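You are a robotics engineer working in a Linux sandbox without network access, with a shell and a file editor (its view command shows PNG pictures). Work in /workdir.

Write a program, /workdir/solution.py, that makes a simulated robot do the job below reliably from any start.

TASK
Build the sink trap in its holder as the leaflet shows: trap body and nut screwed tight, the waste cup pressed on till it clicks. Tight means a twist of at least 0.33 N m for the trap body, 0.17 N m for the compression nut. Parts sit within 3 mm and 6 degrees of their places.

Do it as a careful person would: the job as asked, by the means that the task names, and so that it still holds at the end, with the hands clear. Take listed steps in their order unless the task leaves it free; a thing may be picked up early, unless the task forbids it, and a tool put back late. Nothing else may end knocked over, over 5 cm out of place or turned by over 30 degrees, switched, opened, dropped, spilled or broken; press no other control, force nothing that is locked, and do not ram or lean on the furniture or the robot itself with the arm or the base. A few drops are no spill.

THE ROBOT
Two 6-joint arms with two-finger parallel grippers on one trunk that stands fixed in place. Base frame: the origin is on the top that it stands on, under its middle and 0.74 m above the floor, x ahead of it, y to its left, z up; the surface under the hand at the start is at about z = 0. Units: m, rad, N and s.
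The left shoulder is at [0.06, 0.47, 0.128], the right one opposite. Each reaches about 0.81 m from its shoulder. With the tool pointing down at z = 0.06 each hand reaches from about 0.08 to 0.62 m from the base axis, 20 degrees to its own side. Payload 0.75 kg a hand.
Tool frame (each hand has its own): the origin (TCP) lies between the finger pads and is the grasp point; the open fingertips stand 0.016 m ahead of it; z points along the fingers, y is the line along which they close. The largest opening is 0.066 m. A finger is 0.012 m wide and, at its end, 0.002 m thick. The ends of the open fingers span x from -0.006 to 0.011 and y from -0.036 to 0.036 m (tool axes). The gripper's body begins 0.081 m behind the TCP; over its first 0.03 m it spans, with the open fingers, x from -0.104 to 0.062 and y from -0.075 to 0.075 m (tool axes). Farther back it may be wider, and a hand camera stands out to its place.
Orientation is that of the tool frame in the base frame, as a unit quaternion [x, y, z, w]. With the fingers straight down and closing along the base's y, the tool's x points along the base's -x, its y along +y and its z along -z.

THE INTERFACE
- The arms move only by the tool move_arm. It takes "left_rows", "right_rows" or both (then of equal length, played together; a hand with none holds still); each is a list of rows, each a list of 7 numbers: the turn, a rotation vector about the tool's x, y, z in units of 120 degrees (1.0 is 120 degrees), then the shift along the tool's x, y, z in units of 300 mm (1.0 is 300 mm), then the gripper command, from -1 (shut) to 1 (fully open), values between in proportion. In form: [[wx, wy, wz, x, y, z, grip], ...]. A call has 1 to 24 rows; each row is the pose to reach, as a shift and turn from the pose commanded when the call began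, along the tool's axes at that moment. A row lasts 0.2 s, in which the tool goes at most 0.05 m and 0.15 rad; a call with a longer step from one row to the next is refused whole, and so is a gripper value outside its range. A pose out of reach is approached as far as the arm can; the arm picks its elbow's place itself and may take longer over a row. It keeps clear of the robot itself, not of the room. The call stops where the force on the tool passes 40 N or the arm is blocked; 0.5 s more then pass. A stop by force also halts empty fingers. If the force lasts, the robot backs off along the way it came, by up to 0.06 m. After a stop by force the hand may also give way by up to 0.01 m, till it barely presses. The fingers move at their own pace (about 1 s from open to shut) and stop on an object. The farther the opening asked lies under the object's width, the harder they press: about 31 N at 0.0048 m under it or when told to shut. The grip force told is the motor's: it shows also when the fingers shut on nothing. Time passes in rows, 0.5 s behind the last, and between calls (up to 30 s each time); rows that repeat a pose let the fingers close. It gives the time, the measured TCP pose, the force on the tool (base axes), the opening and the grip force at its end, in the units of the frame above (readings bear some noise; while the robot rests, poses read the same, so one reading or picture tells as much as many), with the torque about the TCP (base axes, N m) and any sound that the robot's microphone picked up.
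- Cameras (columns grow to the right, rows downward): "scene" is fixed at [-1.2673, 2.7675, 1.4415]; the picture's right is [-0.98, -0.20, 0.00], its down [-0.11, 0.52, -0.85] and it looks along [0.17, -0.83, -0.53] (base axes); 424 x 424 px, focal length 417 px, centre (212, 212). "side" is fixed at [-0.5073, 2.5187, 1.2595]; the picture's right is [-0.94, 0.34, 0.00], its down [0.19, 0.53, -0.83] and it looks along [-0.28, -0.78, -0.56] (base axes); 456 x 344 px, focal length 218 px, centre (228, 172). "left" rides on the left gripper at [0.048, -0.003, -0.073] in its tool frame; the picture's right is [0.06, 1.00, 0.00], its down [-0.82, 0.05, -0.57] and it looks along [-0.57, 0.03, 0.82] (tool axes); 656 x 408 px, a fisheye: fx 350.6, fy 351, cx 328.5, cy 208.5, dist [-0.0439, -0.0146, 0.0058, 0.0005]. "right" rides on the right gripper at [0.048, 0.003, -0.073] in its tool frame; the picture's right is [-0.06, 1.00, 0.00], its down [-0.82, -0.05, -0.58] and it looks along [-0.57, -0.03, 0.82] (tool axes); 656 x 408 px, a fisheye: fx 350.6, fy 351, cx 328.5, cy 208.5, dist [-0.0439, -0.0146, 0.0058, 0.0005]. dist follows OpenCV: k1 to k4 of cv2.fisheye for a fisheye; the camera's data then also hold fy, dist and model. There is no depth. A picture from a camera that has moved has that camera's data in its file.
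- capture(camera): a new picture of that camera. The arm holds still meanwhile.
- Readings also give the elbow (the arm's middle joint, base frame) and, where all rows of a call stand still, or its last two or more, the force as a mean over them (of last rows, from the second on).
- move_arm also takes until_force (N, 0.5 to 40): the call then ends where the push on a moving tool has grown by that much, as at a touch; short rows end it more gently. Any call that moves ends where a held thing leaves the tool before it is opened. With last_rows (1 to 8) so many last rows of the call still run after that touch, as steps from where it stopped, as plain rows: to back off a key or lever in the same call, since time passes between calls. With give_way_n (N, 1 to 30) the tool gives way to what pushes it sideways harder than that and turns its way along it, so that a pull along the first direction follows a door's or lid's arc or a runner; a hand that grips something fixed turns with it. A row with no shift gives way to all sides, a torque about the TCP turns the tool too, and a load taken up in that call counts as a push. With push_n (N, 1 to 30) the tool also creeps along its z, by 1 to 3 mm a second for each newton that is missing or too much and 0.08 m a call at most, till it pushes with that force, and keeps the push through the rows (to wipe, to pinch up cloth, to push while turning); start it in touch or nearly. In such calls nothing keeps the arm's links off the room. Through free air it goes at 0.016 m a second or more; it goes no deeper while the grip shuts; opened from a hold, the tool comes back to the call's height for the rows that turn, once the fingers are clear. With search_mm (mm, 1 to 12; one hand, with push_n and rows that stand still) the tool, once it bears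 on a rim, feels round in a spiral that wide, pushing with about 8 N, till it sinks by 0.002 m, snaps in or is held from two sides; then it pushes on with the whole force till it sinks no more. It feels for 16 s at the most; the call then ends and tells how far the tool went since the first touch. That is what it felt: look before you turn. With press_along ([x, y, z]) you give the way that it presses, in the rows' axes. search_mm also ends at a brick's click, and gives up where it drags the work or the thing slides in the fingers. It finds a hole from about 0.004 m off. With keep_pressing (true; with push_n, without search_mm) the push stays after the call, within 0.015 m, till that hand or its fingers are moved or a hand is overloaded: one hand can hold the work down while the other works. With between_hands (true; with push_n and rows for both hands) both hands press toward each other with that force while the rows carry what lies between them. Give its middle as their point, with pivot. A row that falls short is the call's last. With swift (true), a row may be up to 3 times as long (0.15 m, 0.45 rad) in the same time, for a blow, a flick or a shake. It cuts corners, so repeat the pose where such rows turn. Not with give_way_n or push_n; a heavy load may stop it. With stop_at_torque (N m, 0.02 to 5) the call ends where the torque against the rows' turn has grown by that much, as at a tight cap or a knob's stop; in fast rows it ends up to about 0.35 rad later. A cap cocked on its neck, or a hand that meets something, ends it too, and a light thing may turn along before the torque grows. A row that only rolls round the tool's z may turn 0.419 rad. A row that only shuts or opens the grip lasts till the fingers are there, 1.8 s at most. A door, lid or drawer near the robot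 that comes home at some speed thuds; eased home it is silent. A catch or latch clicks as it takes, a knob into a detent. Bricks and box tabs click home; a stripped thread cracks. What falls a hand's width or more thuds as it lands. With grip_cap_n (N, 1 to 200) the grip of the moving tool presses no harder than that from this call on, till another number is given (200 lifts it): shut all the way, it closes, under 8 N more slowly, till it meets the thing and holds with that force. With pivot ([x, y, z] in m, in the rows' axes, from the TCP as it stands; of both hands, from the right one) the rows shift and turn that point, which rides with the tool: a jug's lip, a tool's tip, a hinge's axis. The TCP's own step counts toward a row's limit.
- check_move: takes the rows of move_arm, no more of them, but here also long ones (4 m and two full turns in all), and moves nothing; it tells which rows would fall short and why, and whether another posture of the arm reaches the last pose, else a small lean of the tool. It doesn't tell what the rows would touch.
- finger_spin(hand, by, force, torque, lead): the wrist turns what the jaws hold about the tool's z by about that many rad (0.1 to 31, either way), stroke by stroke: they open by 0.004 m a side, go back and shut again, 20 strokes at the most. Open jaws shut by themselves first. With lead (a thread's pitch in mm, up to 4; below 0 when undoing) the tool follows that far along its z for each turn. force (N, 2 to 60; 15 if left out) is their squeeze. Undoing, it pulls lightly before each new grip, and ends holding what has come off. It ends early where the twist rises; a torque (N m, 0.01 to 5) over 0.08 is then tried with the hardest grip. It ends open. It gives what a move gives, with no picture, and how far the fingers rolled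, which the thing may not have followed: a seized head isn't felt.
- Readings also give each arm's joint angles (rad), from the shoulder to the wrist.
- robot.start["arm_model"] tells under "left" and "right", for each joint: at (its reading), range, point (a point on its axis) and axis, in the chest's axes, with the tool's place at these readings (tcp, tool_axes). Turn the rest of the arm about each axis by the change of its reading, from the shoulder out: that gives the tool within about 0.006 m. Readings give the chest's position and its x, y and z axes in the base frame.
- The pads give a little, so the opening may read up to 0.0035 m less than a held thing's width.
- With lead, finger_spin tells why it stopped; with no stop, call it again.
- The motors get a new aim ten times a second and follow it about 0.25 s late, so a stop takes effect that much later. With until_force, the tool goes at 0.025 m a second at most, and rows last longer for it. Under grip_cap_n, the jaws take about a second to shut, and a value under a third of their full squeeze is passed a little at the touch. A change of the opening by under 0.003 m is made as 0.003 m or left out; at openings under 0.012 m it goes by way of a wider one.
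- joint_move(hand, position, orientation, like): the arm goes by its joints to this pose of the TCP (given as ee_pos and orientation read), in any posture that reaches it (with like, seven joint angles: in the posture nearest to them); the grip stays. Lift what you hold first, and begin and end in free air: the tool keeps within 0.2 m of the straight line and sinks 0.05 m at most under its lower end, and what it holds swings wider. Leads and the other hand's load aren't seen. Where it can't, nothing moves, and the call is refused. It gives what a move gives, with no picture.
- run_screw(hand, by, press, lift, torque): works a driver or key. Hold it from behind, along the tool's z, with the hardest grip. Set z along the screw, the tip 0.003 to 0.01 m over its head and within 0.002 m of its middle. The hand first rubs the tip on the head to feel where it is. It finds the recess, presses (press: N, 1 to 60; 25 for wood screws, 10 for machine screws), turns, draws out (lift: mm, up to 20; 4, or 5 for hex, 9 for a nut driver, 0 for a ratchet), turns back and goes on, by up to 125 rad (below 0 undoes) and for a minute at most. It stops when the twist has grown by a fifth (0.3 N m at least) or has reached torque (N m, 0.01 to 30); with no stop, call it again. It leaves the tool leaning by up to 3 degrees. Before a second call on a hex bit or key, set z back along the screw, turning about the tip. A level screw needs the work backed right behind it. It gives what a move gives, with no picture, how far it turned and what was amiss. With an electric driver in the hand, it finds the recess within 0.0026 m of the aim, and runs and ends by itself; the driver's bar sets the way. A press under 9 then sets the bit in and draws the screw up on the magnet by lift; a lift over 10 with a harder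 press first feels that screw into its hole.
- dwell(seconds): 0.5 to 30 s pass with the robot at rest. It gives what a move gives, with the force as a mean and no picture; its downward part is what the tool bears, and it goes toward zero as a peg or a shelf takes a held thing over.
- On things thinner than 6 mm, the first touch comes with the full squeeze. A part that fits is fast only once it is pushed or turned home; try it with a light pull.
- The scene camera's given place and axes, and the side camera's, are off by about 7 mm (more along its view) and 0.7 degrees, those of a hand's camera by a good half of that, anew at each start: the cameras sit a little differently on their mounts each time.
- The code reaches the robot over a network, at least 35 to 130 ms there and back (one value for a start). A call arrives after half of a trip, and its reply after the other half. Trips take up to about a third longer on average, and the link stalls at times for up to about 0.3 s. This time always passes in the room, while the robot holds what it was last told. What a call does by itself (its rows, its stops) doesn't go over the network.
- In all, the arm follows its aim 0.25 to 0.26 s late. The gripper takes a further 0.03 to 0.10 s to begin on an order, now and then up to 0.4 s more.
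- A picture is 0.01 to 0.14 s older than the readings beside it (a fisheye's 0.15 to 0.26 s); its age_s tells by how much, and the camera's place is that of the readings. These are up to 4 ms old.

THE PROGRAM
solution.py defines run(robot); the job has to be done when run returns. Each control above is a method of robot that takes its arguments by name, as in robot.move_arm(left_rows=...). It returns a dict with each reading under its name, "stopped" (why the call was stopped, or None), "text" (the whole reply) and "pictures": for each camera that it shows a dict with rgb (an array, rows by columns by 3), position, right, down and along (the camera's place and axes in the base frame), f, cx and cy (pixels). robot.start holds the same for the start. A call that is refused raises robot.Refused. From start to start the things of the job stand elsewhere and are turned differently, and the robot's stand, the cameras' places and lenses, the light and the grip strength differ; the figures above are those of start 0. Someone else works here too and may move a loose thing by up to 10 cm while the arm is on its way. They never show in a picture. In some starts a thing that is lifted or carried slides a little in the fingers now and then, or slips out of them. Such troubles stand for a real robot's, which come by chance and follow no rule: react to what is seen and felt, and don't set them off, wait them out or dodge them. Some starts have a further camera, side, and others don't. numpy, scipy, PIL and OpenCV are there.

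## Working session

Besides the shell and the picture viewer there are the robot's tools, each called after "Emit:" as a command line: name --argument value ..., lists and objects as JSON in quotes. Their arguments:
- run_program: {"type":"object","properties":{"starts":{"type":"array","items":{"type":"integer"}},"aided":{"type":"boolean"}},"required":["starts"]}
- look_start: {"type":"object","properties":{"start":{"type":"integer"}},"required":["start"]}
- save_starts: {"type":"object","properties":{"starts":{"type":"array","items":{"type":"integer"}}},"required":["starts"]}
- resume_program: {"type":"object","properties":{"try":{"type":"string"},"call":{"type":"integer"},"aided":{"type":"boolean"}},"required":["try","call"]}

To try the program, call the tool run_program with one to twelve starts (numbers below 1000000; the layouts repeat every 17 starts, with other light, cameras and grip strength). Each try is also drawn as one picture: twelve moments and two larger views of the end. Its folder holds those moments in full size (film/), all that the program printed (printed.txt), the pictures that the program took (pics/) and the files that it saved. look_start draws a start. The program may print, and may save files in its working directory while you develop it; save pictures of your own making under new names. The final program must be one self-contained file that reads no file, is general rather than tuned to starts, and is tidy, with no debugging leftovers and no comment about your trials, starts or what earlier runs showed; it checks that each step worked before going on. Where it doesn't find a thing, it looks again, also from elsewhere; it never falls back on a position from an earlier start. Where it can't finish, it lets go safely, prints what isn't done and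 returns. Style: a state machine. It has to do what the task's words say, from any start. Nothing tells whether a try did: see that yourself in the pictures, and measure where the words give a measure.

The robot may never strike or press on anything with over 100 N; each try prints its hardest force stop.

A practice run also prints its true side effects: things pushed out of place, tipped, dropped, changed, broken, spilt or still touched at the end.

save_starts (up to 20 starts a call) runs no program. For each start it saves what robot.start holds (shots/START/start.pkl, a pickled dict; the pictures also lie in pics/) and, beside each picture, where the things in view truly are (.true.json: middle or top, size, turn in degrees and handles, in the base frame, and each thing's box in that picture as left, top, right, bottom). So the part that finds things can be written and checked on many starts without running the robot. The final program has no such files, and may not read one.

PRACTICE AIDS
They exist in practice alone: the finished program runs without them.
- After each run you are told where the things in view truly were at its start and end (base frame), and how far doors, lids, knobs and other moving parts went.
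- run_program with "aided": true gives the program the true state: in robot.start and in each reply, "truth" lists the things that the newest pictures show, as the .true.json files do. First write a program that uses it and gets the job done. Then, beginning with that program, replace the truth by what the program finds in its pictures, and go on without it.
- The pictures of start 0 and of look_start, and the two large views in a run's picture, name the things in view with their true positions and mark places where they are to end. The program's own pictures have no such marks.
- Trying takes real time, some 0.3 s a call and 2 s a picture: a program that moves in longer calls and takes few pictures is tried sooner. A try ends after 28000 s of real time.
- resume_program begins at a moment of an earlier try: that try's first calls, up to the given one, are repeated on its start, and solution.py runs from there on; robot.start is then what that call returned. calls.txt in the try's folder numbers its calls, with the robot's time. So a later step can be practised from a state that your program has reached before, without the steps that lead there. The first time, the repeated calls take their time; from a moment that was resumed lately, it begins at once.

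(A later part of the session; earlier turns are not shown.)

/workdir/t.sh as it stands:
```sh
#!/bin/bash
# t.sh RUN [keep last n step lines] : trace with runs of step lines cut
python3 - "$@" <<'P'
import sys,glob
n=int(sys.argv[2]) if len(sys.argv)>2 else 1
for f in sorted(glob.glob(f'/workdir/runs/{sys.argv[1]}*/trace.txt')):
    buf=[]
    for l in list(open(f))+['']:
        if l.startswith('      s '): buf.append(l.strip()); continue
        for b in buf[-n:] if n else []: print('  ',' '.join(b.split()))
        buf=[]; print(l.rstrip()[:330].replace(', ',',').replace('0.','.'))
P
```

```bash
cd /workdir; ls; wc -l src/* dev/hooks.py mk.py t.sh; cat src/00_head.py src/10_arm.py
```

```text
dev
mk.py
pics
runs
shots
solution.py
src
start0
t.sh
tr.py
  110 src/00_head.py
  196 src/10_arm.py
  137 src/20_shapes.py
  231 src/30_vision.py
  107 src/40_calib.py
   59 src/50_plan.py
  237 src/60_builder.py
   73 dev/hooks.py
   22 mk.py
   12 t.sh
 1184 total
"""Builds the sink trap in its holder, part by part, in the leaflet's order.

The hands' readings are off by several degrees, so the robot first calibrates
both arms on the things in front of it.  Each part then passes through the
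states of `Builder`: it is found, gripped, measured in the hand, set in its
place, screwed or pressed home, and checked in a new picture.

Lengths are in m and angles in rad, except in the tables of shapes (mm).
"""
from copy import copy
from dataclasses import dataclass

import cv2
import numpy as np
from scipy.optimize import least_squares
from scipy.spatial.transform import Rotation

MM = 0.001
DEG = np.pi / 180
UP = np.array([0.0, 0.0, 1.0])


class Setback(Exception):
    """A step did not work; the state machine decides how to go on."""


# ---------------------------------------------------------------- geometry

def turn(vector):
    return cv2.Rodrigues(np.asarray(vector, float))[0]


def turn_vector(matrix):
    return Rotation.from_matrix(matrix).as_rotvec()


def about_z(angle):
    return turn([0, 0, angle])


def about_y(angle):
    return turn([0, angle, 0])


def wrap(angle, period=2 * np.pi):
    return (angle + period / 2) % period - period / 2


def norm(vectors):
    return np.linalg.norm(vectors, axis=-1)


def unit(vectors):
    return vectors / (norm(vectors)[..., None] + 1e-12)


def heading(vector):
    return np.arctan2(vector[1], vector[0])


class Pose:
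    """A frame with origin p and axes R (as columns)."""

    def __init__(self, p=(0, 0, 0), R=None):
        self.p = np.array(p, float)
        self.R = np.eye(3) if R is None else R

    def __mul__(self, other):
        return Pose(self.p + self.R @ other.p, self.R @ other.R)

    def inverse(self):
        return Pose(-self.p @ self.R, self.R.T)

    def outward(self, points):
        return points @ self.R.T + self.p

    def inward(self, points):
        return (points - self.p) @ self.R

    def shifted(self, shift):
        return Pose(self.p + shift, self.R)

    def raised(self, height):
        return self.shifted(height * UP)

    def nudged(self, twist):
        """Shifted by twist[:3] and turned about its origin by twist[3:]."""
        return Pose(self.p + twist[:3], turn(twist[3:]) @ self.R)

    def twist_from(self, other):
        return np.r_[self.p - other.p, turn_vector(self.R @ other.R.T)]

    def swung(self, angle, centre):
        """Turned about the vertical through centre."""
        R = about_z(angle)
        return Pose(centre + R @ (self.p - centre), R @ self.R)

    @property
    def yaw(self):
        return heading(self.R[:, 0])

    @property
    def tilt(self):
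        return np.arccos(np.clip(self.R[2, 2], -1, 1))


def hand_axes(yaw, lean):
    """Fingers down, then leaning toward the heading yaw, where the camera looks too."""
    return about_z(yaw) @ about_y(np.pi - lean)


# -------------------------------------------------------------------- arms

UPPER_ARM = np.array([0.0595, 0.0, 0.3])
FOREARM = 0.3
HAND = 0.1998
REACH = 0.601
WIDEST = 0.066
JOINT_LOW = np.array([-2.9, -0.9, 0.25, -2.9, 0.25, -2.95])
JOINT_HIGH = np.array([2.9, 1.19, 3.0, 2.9, 2.15, 2.95])
JOINT_DRAG = np.array([0.07, 0.55, 0.25, 0.1, 0.07, 0.07]) * DEG     # how far friction keeps a joint behind


def stated_camera(picture):
    return Pose(picture["position"], turn(turn_vector(np.c_[picture["right"], picture["down"], picture["along"]])))


class Arm:
    """One arm.  Poses going in and out are true ones; `errors` links them to the readings.

    errors holds the joints' zeros, the twist of the arm's foot and that of the camera's mount.
    """

    SPREAD = np.r_[np.array([1.5, 1, 1, 3, 3, 3]) * DEG, [9 * MM] * 3, [0.3 * DEG] * 3,
                   [0.2 * MM] * 3, [0.2 * DEG] * 3]

    def __init__(self, robot, name):
        self.robot = robot
        self.name = name
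        model = robot.start["arm_model"][name]
        self.shoulder = np.add(model["point"][1], robot.start["chest position"])
        self.sense = np.sign(model["axis"][0][2])
        self.side = np.sign(self.shoulder[1])
        self.errors = np.zeros(18)
        self.reply = robot.start
        self.command = self.reading
        self.drag = np.zeros(6)
        self.opening = WIDEST
        self.stated_mount = self.reading.inverse() * stated_camera(robot.start["pictures"][name])
        self.seen_mount = self.stated_mount

    def read(self, what):
        return np.array(self.reply[f"{self.name}_{what}"], float)

    @property
    def reading(self):
        return Pose(self.read("ee_pos"), Rotation.from_quat(self.read("orientation")).as_matrix())

    @property
    def joints(self):
        return np.delete(self.read("joint angles"), 2)

    @property
    def gap(self):
        return float(self.read("finger_gap"))

    @property
    def pose(self):
        return self.true_pose(self.reading, self.joints, self.errors)

    @property
    def mount(self):
        return self.mount_for(self.errors)

    def mount_for(self, errors):
        return Pose().nudged(errors[12:]) * self.seen_mount

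    def forward(self, q):
        upper = about_z(self.sense * q[0]) @ about_y(q[1])
        fore = upper @ about_y(q[2])
        hand = fore @ about_z(self.sense * q[3]) @ about_y(q[4]) @ about_z(self.sense * q[5])
        return Pose(self.shoulder + upper @ UPPER_ARM + FOREARM * fore[:, 2] + HAND * hand[:, 2], hand)

    def backward(self, pose):
        """Joint angles for a pose; the arm is stretched toward one that is too far."""
        wrist = pose.p - HAND * pose.R[:, 2] - self.shoulder
        upper, crank = norm(UPPER_ARM), np.arctan2(UPPER_ARM[0], UPPER_ARM[2])
        cosine = (wrist @ wrist - upper ** 2 - FOREARM ** 2) / (2 * upper * FOREARM)
        bend = np.arccos(np.clip(cosine, -1, 0.99))
        lift = (np.arctan2(norm(wrist[:2]), wrist[2]) - crank
                - np.arctan2(FOREARM * np.sin(bend), upper + FOREARM * np.cos(bend)))
        rest = (about_z(heading(wrist)) @ about_y(lift + bend + crank)).T @ pose.R
        return np.array([self.sense * heading(wrist), lift, bend + crank,
                         self.sense * heading(rest[:, 2]), np.arccos(np.clip(rest[2, 2], -1, 1)),
                         self.sense * np.arctan2(rest[2, 1], -rest[2, 0])])

    def foot(self, errors):
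        return Pose(self.shoulder).nudged(errors[6:12]) * Pose(-self.shoulder)

    def true_pose(self, reading, joints, errors):
        slip = self.forward(joints + errors[:6]).twist_from(self.forward(joints))
        return self.foot(errors) * reading.nudged(slip)

    def joints_for(self, pose):
        return self.backward(self.foot(self.errors).inverse() * pose) - self.errors[:6]

    def reading_for(self, pose):
        return self.forward(self.joints_for(pose))

    def bearing(self, point):
        return heading(point - self.shoulder)

    def reaches(self, pose, spare=0.0):
        """Whether the pose is within the joints' ranges with the elbow kept over the arm's foot."""
        q = self.joints_for(pose)
        reading = self.forward(q)
        stretch = norm(reading.p - HAND * reading.R[:, 2] - self.shoulder)
        overhang = self.side * UPPER_ARM[2] * np.sin(q[1]) * np.sin(self.sense * q[0])
        return bool(stretch < REACH - spare and overhang < 0.085
                    and np.all(q > JOINT_LOW) and np.all(q < JOINT_HIGH))

    def play(self, commands, **options):
        """Runs commanded poses as rows; returns why the arm stopped, or None."""
        for first in range(0, len(commands), 24):
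            batch = commands[first:first + 24]
            steps = [self.command.inverse() * command for command in batch]
            grip = float(np.clip(2 * self.opening / WIDEST - 1, -1, 1))
            rows = [np.r_[turn_vector(step.R) / (120 * DEG), step.p / 0.3, grip].tolist() for step in steps]
            self.reply = self.robot.move_arm(**{f"{self.name}_rows": rows}, **options)
            if self.reply["stopped"]:
                self.command, self.drag = self.reading, np.zeros(6)
                return self.reply["stopped"]
            for change in np.diff([self.backward(command) for command in [self.command] + batch], axis=0):
                self.drag = np.clip(self.drag + change, -JOINT_DRAG, JOINT_DRAG)
            self.command = batch[-1]
        return None

    def path(self, start, end, stride=0.035):
        """Poses on an arc round the shoulder, the hand turning the way that its wrist allows."""
        def split(pose):
            bearing = self.bearing(pose.p)
            yaw = bearing + wrap(heading(pose.R[:, 1]) - np.pi / 2 - bearing)
            radius = norm((pose.p - self.shoulder)[:2])
            return np.array([bearing, radius, pose.p[2], yaw]), about_z(-yaw) @ pose.R

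        (first, lean), (last, last_lean) = split(start), split(end)
        change, tip = last - first, turn_vector(last_lean @ lean.T)
        length = norm(change[:3] * [max(first[1], last[1]), 1, 1])
        count = int(max(length / stride, (abs(change[3]) + norm(tip)) / 0.14)) + 1
        poses = []
        for share in np.arange(1, count + 1) / count:
            bearing, radius, height, yaw = first + share * change
            place = np.r_[self.shoulder[:2] + radius * about_z(bearing)[:2, 0], height]
            poses.append(Pose(place, about_z(yaw) @ turn(share * tip) @ lean))
        return poses

    def go(self, *poses, stride=0.035, rest=0):
        """Moves through free air by way of the poses."""
        commands = [self.command]
        for pose in poses:
            commands += self.path(commands[-1], self.reading_for(pose), stride)
        stopped = self.play(commands[1:] + commands[-1:] * rest)
        if stopped:
            raise Setback(stopped)

    def aimed_at(self, point, distance, yaw, lean):
        """The pose from which the camera has the point in the middle of its picture."""
        axes, mount = hand_axes(yaw, lean), self.mount
        return Pose(point - axes @ (mount.p + distance * mount.R[:, 2]), axes)


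    def step(self, goal, frame, sink, gain):
        """Lowers the command by sink and corrects it sideways toward the goal of a frame that rides on the tool."""
        twist = goal.twist_from(self.pose * frame) * gain * np.array([1, 1, 0, 0.6, 0.6, 0.6])
        twist[2] = -sink
        change = self.joints_for((self.pose * frame).nudged(twist) * frame.inverse()) - self.joints_for(self.pose)
        slack = (np.sign(change) * JOINT_DRAG - self.drag) * np.minimum(abs(change) / (0.1 * DEG), 1)
        stopped = self.play([self.forward(self.backward(self.command) + change + slack)])
        if stopped:
            raise Setback(stopped)
        return (self.pose * frame).p - goal.p

    @property
    def push(self):
        return self.read("wrist_force")[2]

    def lower(self, goal, frame=Pose(), stride=3 * MM, gain=0.6, most=7.0):
        """Sinks stepwise to the goal; returns the height left when the push reaches `most` before."""
        height = (self.pose * frame).p[2] - goal.p[2]
        while height > 0.5 * MM and self.push < most:
            height = self.step(goal, frame, np.clip(0.7 * height, 0.7 * MM, stride), gain)[2]
        return height

    def lift(self, height, frame=Pose()):
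        """Rises stepwise, so that the joints' friction does not drag the hand aside."""
        goal = (self.pose * frame).raised(height)
        while self.step(goal, frame, -2.5 * MM, 0.7)[2] < 0:
            if self.push < -15:
                raise Setback("the hand is caught")

    def grip(self, opening, force=200):
        self.opening = opening
        self.play([self.command] * 2, grip_cap_n=force)

    def look(self):
        return View(self, self.robot.capture(camera=self.name)["pictures"][self.name])
```

```bash
cd /workdir; cat src/20_shapes.py src/30_vision.py
```

```text
# ------------------------------------------------------------------ shapes

RAY_STEPS = np.r_[np.arange(0.8, 10, 0.8), np.arange(10, 110, 1.6)] * MM


class Solid:
    """A section (r, z in mm, anticlockwise) swept round an axis, smoothly or in six flats.

    `edges` lists for points on its edges: the place, the direction and the two faces' normals.
    """

    def __init__(self, section, hexagonal=False, frame=Pose()):
        self.hexagonal, self.frame = hexagonal, frame
        section = np.array(section, float)
        raster = np.zeros((320, 180), np.uint8)
        cv2.fillPoly(raster, [np.round((section + [0, 1]) * 64).astype(np.int32)], 1, shift=4)
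        self.raster = cv2.erode(raster, np.ones((3, 3), np.uint8), borderType=cv2.BORDER_REPLICATE)
        corners = np.insert(section, 1, 0, axis=1) * MM
        runs = np.roll(corners, -1, axis=0) - corners
        normals = unit(np.cross([0, 1, 0], runs))
        edges = []
        for corner, run, before, after in zip(corners, runs, np.roll(normals, 1, axis=0), normals):
            if corner[0] == 0:
                continue
            sides = 6 if hexagonal else max(int(2.5 * corner[0] / MM), 16)
            half = np.tan(np.pi / sides)
            level = [[corner + [0, share * half * corner[0], 0], [0, 1, 0], before, after]
                     for share in (np.linspace(-0.8, 0.8, 10) if hexagonal else [0]) if before @ run < 0]
            count = int(abs(run[2]) / (3 * MM))
            upright = [[point + [0, half * point[0], 0], unit(run), after, about_z(2 * np.pi / sides) @ after]
                       for point in (corner + run * (index + 0.5) / count for index in range(count))]
            edges += [np.reshape(level + upright, (-1, 4, 3)) @ (frame.R @ about_z(2 * np.pi * side / sides)).T
                      for side in range(sides)]
        self.edges = np.vstack(edges)
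        self.edges[:, 0] += frame.p

    def holds(self, points):
        points = self.frame.inward(points) * (4 / MM)
        radius = np.hypot(points[..., 0], points[..., 1])
        if self.hexagonal:
            radius *= np.cos(wrap(np.arctan2(points[..., 1], points[..., 0]), 60 * DEG))
        rows = np.clip(points[..., 2] + 4.5, 0, self.raster.shape[0] - 1).astype(int)
        return self.raster[rows, np.minimum(radius + 0.5, self.raster.shape[1] - 1).astype(int)] > 0


@dataclass(eq=False)
class Shape:
    name: str
    tint: str           # the colour channel in which it stands out
    levels: tuple       # heights at which its foot usually stands, mm
    marks: list         # circles to search for: r (below 0 for a hole) and z, mm
    solids: list
    period: float = 0   # the turn after which it looks the same; 0 if round

    def __post_init__(self):
        self.edges = np.vstack([solid.edges for solid in self.solids])
        self.height = self.edges[:, 0, 2].max()
        self.radius = norm(self.edges[:, 0, :2]).max()
        self.crown = self.marks[0][1] * MM * UP

    def hides(self, points, eye, steps=RAY_STEPS):
        rays = points[:, None] + unit(eye - points)[:, None] * steps[:, None]
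        return np.any([solid.holds(rays).any(axis=1) for solid in self.solids], axis=0)

    def outline(self, eye):
        """Edge points seen from the eye, their directions, and the way in which the tint falls.

        Light parts show their shading; the others only stand out against what lies behind them.
        """
        points, along, first, second = self.edges.transpose(1, 0, 2)
        facing = [np.sum((eye - points) * normals, axis=1) > 0 for normals in (first, second)]
        contour = facing[0] != facing[1]
        drop = (first - second)[:, 2:]
        shaded = self.tint == "light"
        seen = contour | (facing[0] & (abs(drop[:, 0]) > 0.8) & shaded)
        seen[seen] = ~self.hides(points[seen], eye, RAY_STEPS if shaded else np.r_[RAY_STEPS, -RAY_STEPS])
        out = np.where(contour[:, None], first + second, (second - first) * drop)
        return points[seen], along[seen], out[seen]


def ring(inner, outer, top, bottom=0):
    return [(inner, bottom), (outer, bottom), (outer, top), (inner, top)]


HOLDER = Shape("trap holder", "blue", (0,), [(40, 39), (40, 24), (-28, 39), (-26, 24)],
               [Solid([(25, 24), (38.2, 24), (38.2, 39), (26.9, 39), (25, 36)], hexagonal=True)], 60 * DEG)
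BOWL = Shape("trap bowl", "light", (4,), [(24, 61), (-20.4, 61)],
             [Solid([(0, 16), (29, 16), (29, 45.5), (24, 45.5), (24, 61), (20.4, 61), (20.4, 18), (0, 18)]),
              Solid(ring(0, 24.3, 16), hexagonal=True)], 60 * DEG)
CATCHER = Shape("sediment catcher", "green", (4,), [(19.2, 15), (19.2, 0), (6.3, 58.5)],
                [Solid([(0, 0), (19.2, 0), (19.2, 15), (17.1, 15), (17.1, 2), (2.5, 2), (2.5, 45), (6.3, 45),
                        (6.3, 58.5), (0, 58.5)])])
BOWL_SEAL = Shape("bowl seal", "dark", (12,), [(28.7, 2.5), (-24.1, 2.5)], [Solid(ring(24.3, 28.5, 4.4, 0.4))])
BODY = Shape("trap body", "light", (4, 0), [(20.6, 67.2), (-16.45, 67.2)],
             [Solid([(25, 0), (29, 0), (29, 18), (25, 18), (25, 53), (20.6, 53), (20.6, 67.2), (16.45, 67.2),
                     (16.45, 38), (13.5, 38), (13.5, 16), (25, 16)]),
              Solid(ring(14, 17, 49, 18), frame=Pose([0, 0, 36 * MM], about_y(90 * DEG)))], 360 * DEG)
PIPE = Shape("inlet pipe", "light", (4,), [(15.8, 72.8), (-13.4, 72.8)], [Solid(ring(13.65, 15.9, 72.6))])
PIPE_SEAL = Shape("pipe seal", "red", (12,), [(20.8, 4), (-16.4, 4)], [Solid(ring(16.8, 20.3, 7.8, 0.2))])
THRUST_RING = Shape("thrust ring", "blue", (12,), [(20.6, 2.5), (-16.6, 2.5)], [Solid(ring(16.8, 20.3, 4.8, 0.2))])
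NUT = Shape("compression nut", "light", (4, 0), [(25.5, 27), (-16.65, 27)],
            [Solid([(21, 0), (26.2, 0), (25.8, 27), (16.65, 27.3), (16.65, 24), (21, 24)])])
CUP = Shape("waste cup", "light", (4,), [(29.4, 38.5), (-12, 20)],
            [Solid([(16, 0), (19, 0), (19, 16), (28, 17), (28, 36.5), (29.4, 36.5), (29.4, 38.5), (24.7, 38.5),
                    (24.7, 21), (12, 20), (12, 16), (16, 16)])])
STRAINER = Shape("strainer basket", "light", (4,), [(24, 15.1), (-21.6, 15.1), (6.4, 30.5)],
                 [Solid([(0, 0), (24, 0), (24, 15.1), (22, 15.1), (22, 2), (2.5, 2), (2.5, 19), (6.4, 19),
                         (6.4, 30.5), (0, 30.5)])])
SHAPES = [HOLDER, BOWL, CATCHER, BOWL_SEAL, BODY, PIPE, PIPE_SEAL, THRUST_RING, NUT, CUP, STRAINER]


class Fingers:
    """The fingers as their hand's camera sees them, in the tool's frame (mm, y from the pad outward)."""

    CORNERS = np.array([(-33, 8.8, -71), (-19.75, 5.1, -35), (-1.18, -0.12, 15.9), (8.57, -0.13, 15.9),
                        (8.57, 2.1, 15.9), (14.14, 14.4, -12), (17.5, 21, -26), (25, 30, -28), (25, 90, -30),
                        (25, 90, -71)])
    tint = "dark"

    def __init__(self, gap):
        self.sides = [(self.CORNERS * MM + [0, gap / 2, 0]) * [1, side, 1] for side in (1, -1)]

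    def borders(self):
        return [np.vstack([np.linspace(a, b, 8) for a, b in zip(corners, np.roll(corners, -1, axis=0))])
                for corners in self.sides]

    def outline(self, eye):
        edges = []
        for corners in self.sides:
            middle = corners[1:6].mean(axis=0)
            for first, count in ((1, 25), (2, 10), (4, 20)):
                start, end = corners[first:first + 2]
                edges += [(point, unit(end - start), point - middle)
                          for point in np.linspace(start, end, count + 2)[1:-1]]
        return np.array(edges).transpose(1, 0, 2)


# ------------------------------------------------------------------ vision

TINTS = {
    "light": lambda r, g, b: np.minimum(r, b),
    "dark": lambda r, g, b: -(r + g + b) / 3,
    "red": lambda r, g, b: r - g,
    "green": lambda r, g, b: g - r,
    "blue": lambda r, g, b: b - r,
}
TABLE_MIDDLE, TABLE_SPAN = np.array([0.3, 0.05, 0.0]), 0.55
FAINT = 3.0     # grey levels per pixel at which an edge counts by half


def sample(image, pixels):
    shape = pixels.shape[:-1] + image.shape[2:]
    if not pixels.size:
        return np.zeros(shape)
    spots = pixels.reshape(len(pixels), -1, 2).astype(np.float32)
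    return cv2.remap(image, spots, None, cv2.INTER_LINEAR).reshape(shape)


class View:
    """A hand camera's picture with the readings that go with it."""

    def __init__(self, arm, picture):
        self.arm, self.picture = arm, picture
        self.reading = stated_camera(picture) * arm.stated_mount.inverse()
        self.joints, self.gap = arm.joints, arm.gap
        self.gradients = {}
        self.update()

    def camera_for(self, errors):
        return self.arm.true_pose(self.reading, self.joints, errors) * self.arm.mount_for(errors)

    def update(self):
        """Takes over the arm's latest calibration."""
        self.camera = self.camera_for(self.arm.errors)
        free = np.zeros(self.picture["rgb"].shape[:2], np.uint8)
        cv2.circle(free, (int(self.picture["cx"]), int(self.picture["cy"])), 340, 1, -1)
        for border in Fingers(self.gap).borders():
            cv2.fillPoly(free, [np.round(self.pixels(self.arm.mount.inward(border))).astype(np.int32)], 0)
        self.free = cv2.erode(free, np.ones((9, 9), np.uint8), borderValue=0)

    def from_hand(self):
        """The same view with the tool's frame in place of the base frame."""
        view = copy(self)
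        view.camera = self.arm.mount
        return view

    def pixels(self, rays):
        lens = self.picture
        off_axis = np.hypot(rays[..., 0], rays[..., 1]) + 1e-12
        angle = np.arctan2(off_axis, rays[..., 2])
        bent = angle * np.polyval(np.r_[lens["dist"][::-1], 1], np.minimum(angle, 1.4) ** 2)
        return (rays[..., :2] * (bent / off_axis)[..., None] * [lens["f"], lens["fy"]]
                + [lens["cx"] - 0.5, lens["cy"] - 0.5])

    def project(self, points):
        return self.pixels(self.camera.inward(points))

    def shows(self, points):
        return sample(self.free, self.project(points)) > 0

    def tinted(self, tint):
        return TINTS[tint](*cv2.split(self.picture["rgb"].astype(np.float32)))

    def fall(self, tint, pixels, normals, blur=0.8):
        """How steeply the tint falls along the normals."""
        if (tint, blur) not in self.gradients:
            image = cv2.GaussianBlur(self.tinted(tint), (0, 0), blur)
            self.gradients[tint, blur] = np.dstack(np.gradient(image)[::-1]) * max(blur, 1)
        return -np.sum(sample(self.gradients[tint, blur], pixels) * normals, axis=-1)

    def outline(self, shape, pose, screens=()):
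        """The shape's edge points that neither fingers nor screens hide, and their normals in the picture."""
        points, along, out = shape.outline(pose.inward(self.camera.p))
        points, along, out = pose.outward(points), along @ pose.R.T, out @ pose.R.T
        seen = self.shows(points)
        for screen, place in screens:
            seen &= ~screen.hides(place.inward(points), place.inward(self.camera.p))
        points, along, out = points[seen], along[seen], out[seen]
        pixels = self.project(points)
        normals = unit(self.project(points + 1e-5 * along) - pixels) @ [[0, 1], [-1, 0]]
        outward = np.sum((self.project(points + 1e-5 * out) - pixels) * normals, axis=1)
        return points, normals * np.sign(outward)[:, None]

    def match(self, tint, points, normals, reach):
        """For each point the offset (pixels) to the likeliest edge within reach, and a weight."""
        offsets = np.arange(-reach - 1, reach + 1.1, 0.5)
        spots = self.project(points)[:, None] + normals[:, None] * offsets[:, None]
        fall = self.fall(tint, spots, normals[:, None])
        before, here, after = fall[:, :-4], fall[:, 2:-2], fall[:, 4:]
        peaks = np.where((here >= fall[:, 1:-3]) & (here >= fall[:, 3:-1]), np.maximum(here, 0), 0)
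        best = np.arange(len(points)), np.argmax(peaks * np.exp(-1.5 * (offsets[2:-2] / reach) ** 2), axis=1)
        fine = (after - before)[best] / np.maximum(4 * here - 2 * before - 2 * after, 1e-6)[best]
        return offsets[2:-2][best[1]] + np.clip(fine, -0.5, 0.5), peaks[best] ** 2 / (peaks[best] ** 2 + FAINT ** 2)


@dataclass
class Fit:
    pose: Pose
    support: float      # the share of the outline in sight that lies on an edge
    count: int          # points of the outline in sight


def doubt(across, up, tilt, yaw):
    """A spread for `fit`, from mm and degrees."""
    return np.r_[np.array([across, across, up]) * MM, np.array([tilt, tilt, yaw]) * DEG]


def fit(views, shape, pose, spread, reaches=(6, 4, 3, 2, 2), screens=()):
    """Draws the shape's outline onto the edges in the views; spread is the doubt in the first pose."""
    start, support = pose, np.zeros(0)
    for reach in reaches:
        matrix = np.diag(1 / np.square(spread))
        pull = matrix @ start.twist_from(pose)
        support = np.zeros(0)
        for view in views:
            points, normals = view.outline(shape, pose, screens)
            offsets, weights = view.match(shape.tint, points, normals, reach)
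            moved = view.project(points[:, None] + 1e-5 * np.eye(3)) - view.project(points)[:, None]
            slopes = np.sum(moved * normals[:, None], axis=2) / 1e-5
            slopes = np.c_[slopes, np.cross(points - pose.p, slopes)]
            weights = weights / (1 + (2.5 * offsets / reach) ** 2)
            matrix += (slopes.T * weights) @ slopes
            pull += (slopes.T * weights) @ offsets
            support = np.r_[support, weights]
        pose = pose.nudged(np.linalg.solve(matrix, pull))
    return Fit(pose, support.sum() / max(len(support), 1), len(support))


def contrast(views, shape, pose, blur, screens=()):
    """How well the shape's outline agrees with the views, from -1 to 1."""
    falls = np.zeros(1)
    for view in views:
        points, normals = view.outline(shape, pose, screens)
        falls = np.r_[falls, view.fall(shape.tint, view.project(points), normals, blur)]
    return np.mean(falls / (abs(falls) + 2 * FAINT))


def best_turn(views, shape, pose, screens=()):
    """The pose turned about its axis to where the outline agrees best with the views."""
    poses = [pose * Pose(R=about_z(angle)) for angle in np.arange(0, shape.period, 6 * DEG)] or [pose]
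    return max(poses, key=lambda turned: contrast(views, shape, turned, 1.5, screens))


def best_shift(view, shape, pose, shifts, blur, screens=()):
    """The pose shifted to where the outline agrees best with the view, and that agreement."""
    points, normals = view.outline(shape, pose, screens)
    falls = view.fall(shape.tint, view.project(points + shifts[:, None]), normals, blur)
    scores = np.sum(falls / (abs(falls) + 2 * FAINT), axis=1) / (len(points) + 1)
    return pose.shifted(shifts[np.argmax(scores)]), scores.max()


def lattice(*spans, step):
    """Shifts that fill a box of the given half widths."""
    axes = [np.arange(-round(span / step), round(span / step) + 1) * step for span in spans]
    return np.stack(np.meshgrid(*axes), axis=-1).reshape(-1, len(spans))


def search(views, shape, centre, span, level, cell=1.25 * MM):
    """Maps how well the shape's marks agree with the views for each place of its foot round the centre."""
    coarse = int(span / cell / 4) + 1
    ticks = (np.arange(8 * coarse) - 4 * coarse + 0.5) * cell
    places = np.dstack(np.meshgrid(centre[0] + ticks, centre[1] + ticks, [level]))
    scores = np.zeros(places.shape[:2], np.float32)
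    for height in {z for _, z in shape.marks}:
        plane = cv2.resize(places, (coarse, coarse), interpolation=cv2.INTER_AREA) + height * MM * UP
        field, total = np.zeros((2,) + scores.shape, np.float32), 0.3
        for view in views:
            nearness = np.minimum(0.3 / norm(plane - view.camera.p), 1) ** 4
            layers = cv2.resize(np.dstack([view.project(plane), nearness]).astype(np.float32), scores.shape)
            image = cv2.GaussianBlur(sample(view.tinted(shape.tint), layers[..., :2]), (0, 0), 0.6)
            weight = sample(view.free, layers[..., :2]) * layers[..., 2]
            slope = np.array(np.gradient(image)[::-1])
            field += slope * (weight / (np.hypot(*slope) + 2 * FAINT))
            total = total + weight
        size = int(shape.radius / cell) + 3
        spokes = np.array(np.mgrid[-size:size + 1, -size:size + 1][::-1]) * cell
        distance = np.hypot(*spokes) + 1e-9
        kernel = 0
        for radius in (r * MM for r, z in shape.marks if z == height):
            band = np.exp(-((distance - abs(radius)) / cell) ** 2)
            kernel = kernel - np.sign(radius) * spokes / distance * band / band.sum()
        scores += sum(cv2.filter2D(layer / total, -1, weights, borderType=cv2.BORDER_CONSTANT)
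                      for layer, weights in zip(field, kernel))
    return places.reshape(-1, 3), scores.ravel() / len(shape.marks)


def neighbours(shape, place, places):
    return [(other, spot) for other, spot in places.items() if other is not shape and norm((spot.p - place.p)[:2]) < 0.13]


def vacant(spots, shape, places):
    """Which spots no other shape takes up."""
    return np.all([norm((spots - place.p)[:, :2]) > 0.03 for other, place in places.items() if other is not shape],
                  axis=0)


def find(views, shape, centre, span, places, levels=None):
    """The best fit of the upright shape within span of the centre, or None."""
    fits = []
    for level in levels or shape.levels:
        spots, scores = search(views, shape, centre, span + shape.radius, level * MM)
        scores *= vacant(spots, shape, places)
        for _ in range(2):
            pose = Pose(spots[np.argmax(scores)])
            if scores.max() > 0.15:
                near = [view for view in views if norm(view.camera.p - pose.p) < 0.38]
                screens = neighbours(shape, pose, places)
                pose = best_turn(near, shape, pose, screens)
                fits.append(fit(near, shape, pose, doubt(3, 3, 0.01, 5 if shape.period else 0.01), screens=screens))
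            scores *= norm(spots - pose.p) > 0.02
    best = max(fits, key=lambda found: found.support, default=None)
    return best if best and best.support > 0.35 and best.count > 40 else None


def find_in_hand(view, shape, expected):
    """The best fit in the tool's frame of a part that may have slid or swung between the pads."""
    view, spread = view.from_hand(), doubt(3, 3, 5, 0.01)
    fits = [fit([view], shape, expected, spread, (8, 5, 3, 2, 2))]
    if fits[0].support < 0.55:
        pad = Pose([0, 0, 0.012])
        shifts = lattice(8 * MM, 0, 10 * MM, step=0.7 * MM) + 6 * MM * UP
        guesses = [best_shift(view, shape, pad * Pose(R=about_y(angle)) * pad.inverse() * expected, shifts, 2)
                   for angle in np.arange(-24, 25, 6) * DEG]
        for pose, _ in sorted(guesses, key=lambda guess: -guess[1])[:3]:
            fits.append(fit([view], shape, pose, spread, (8, 5, 3, 2, 2)))
    return max(fits, key=lambda found: found.support)
```

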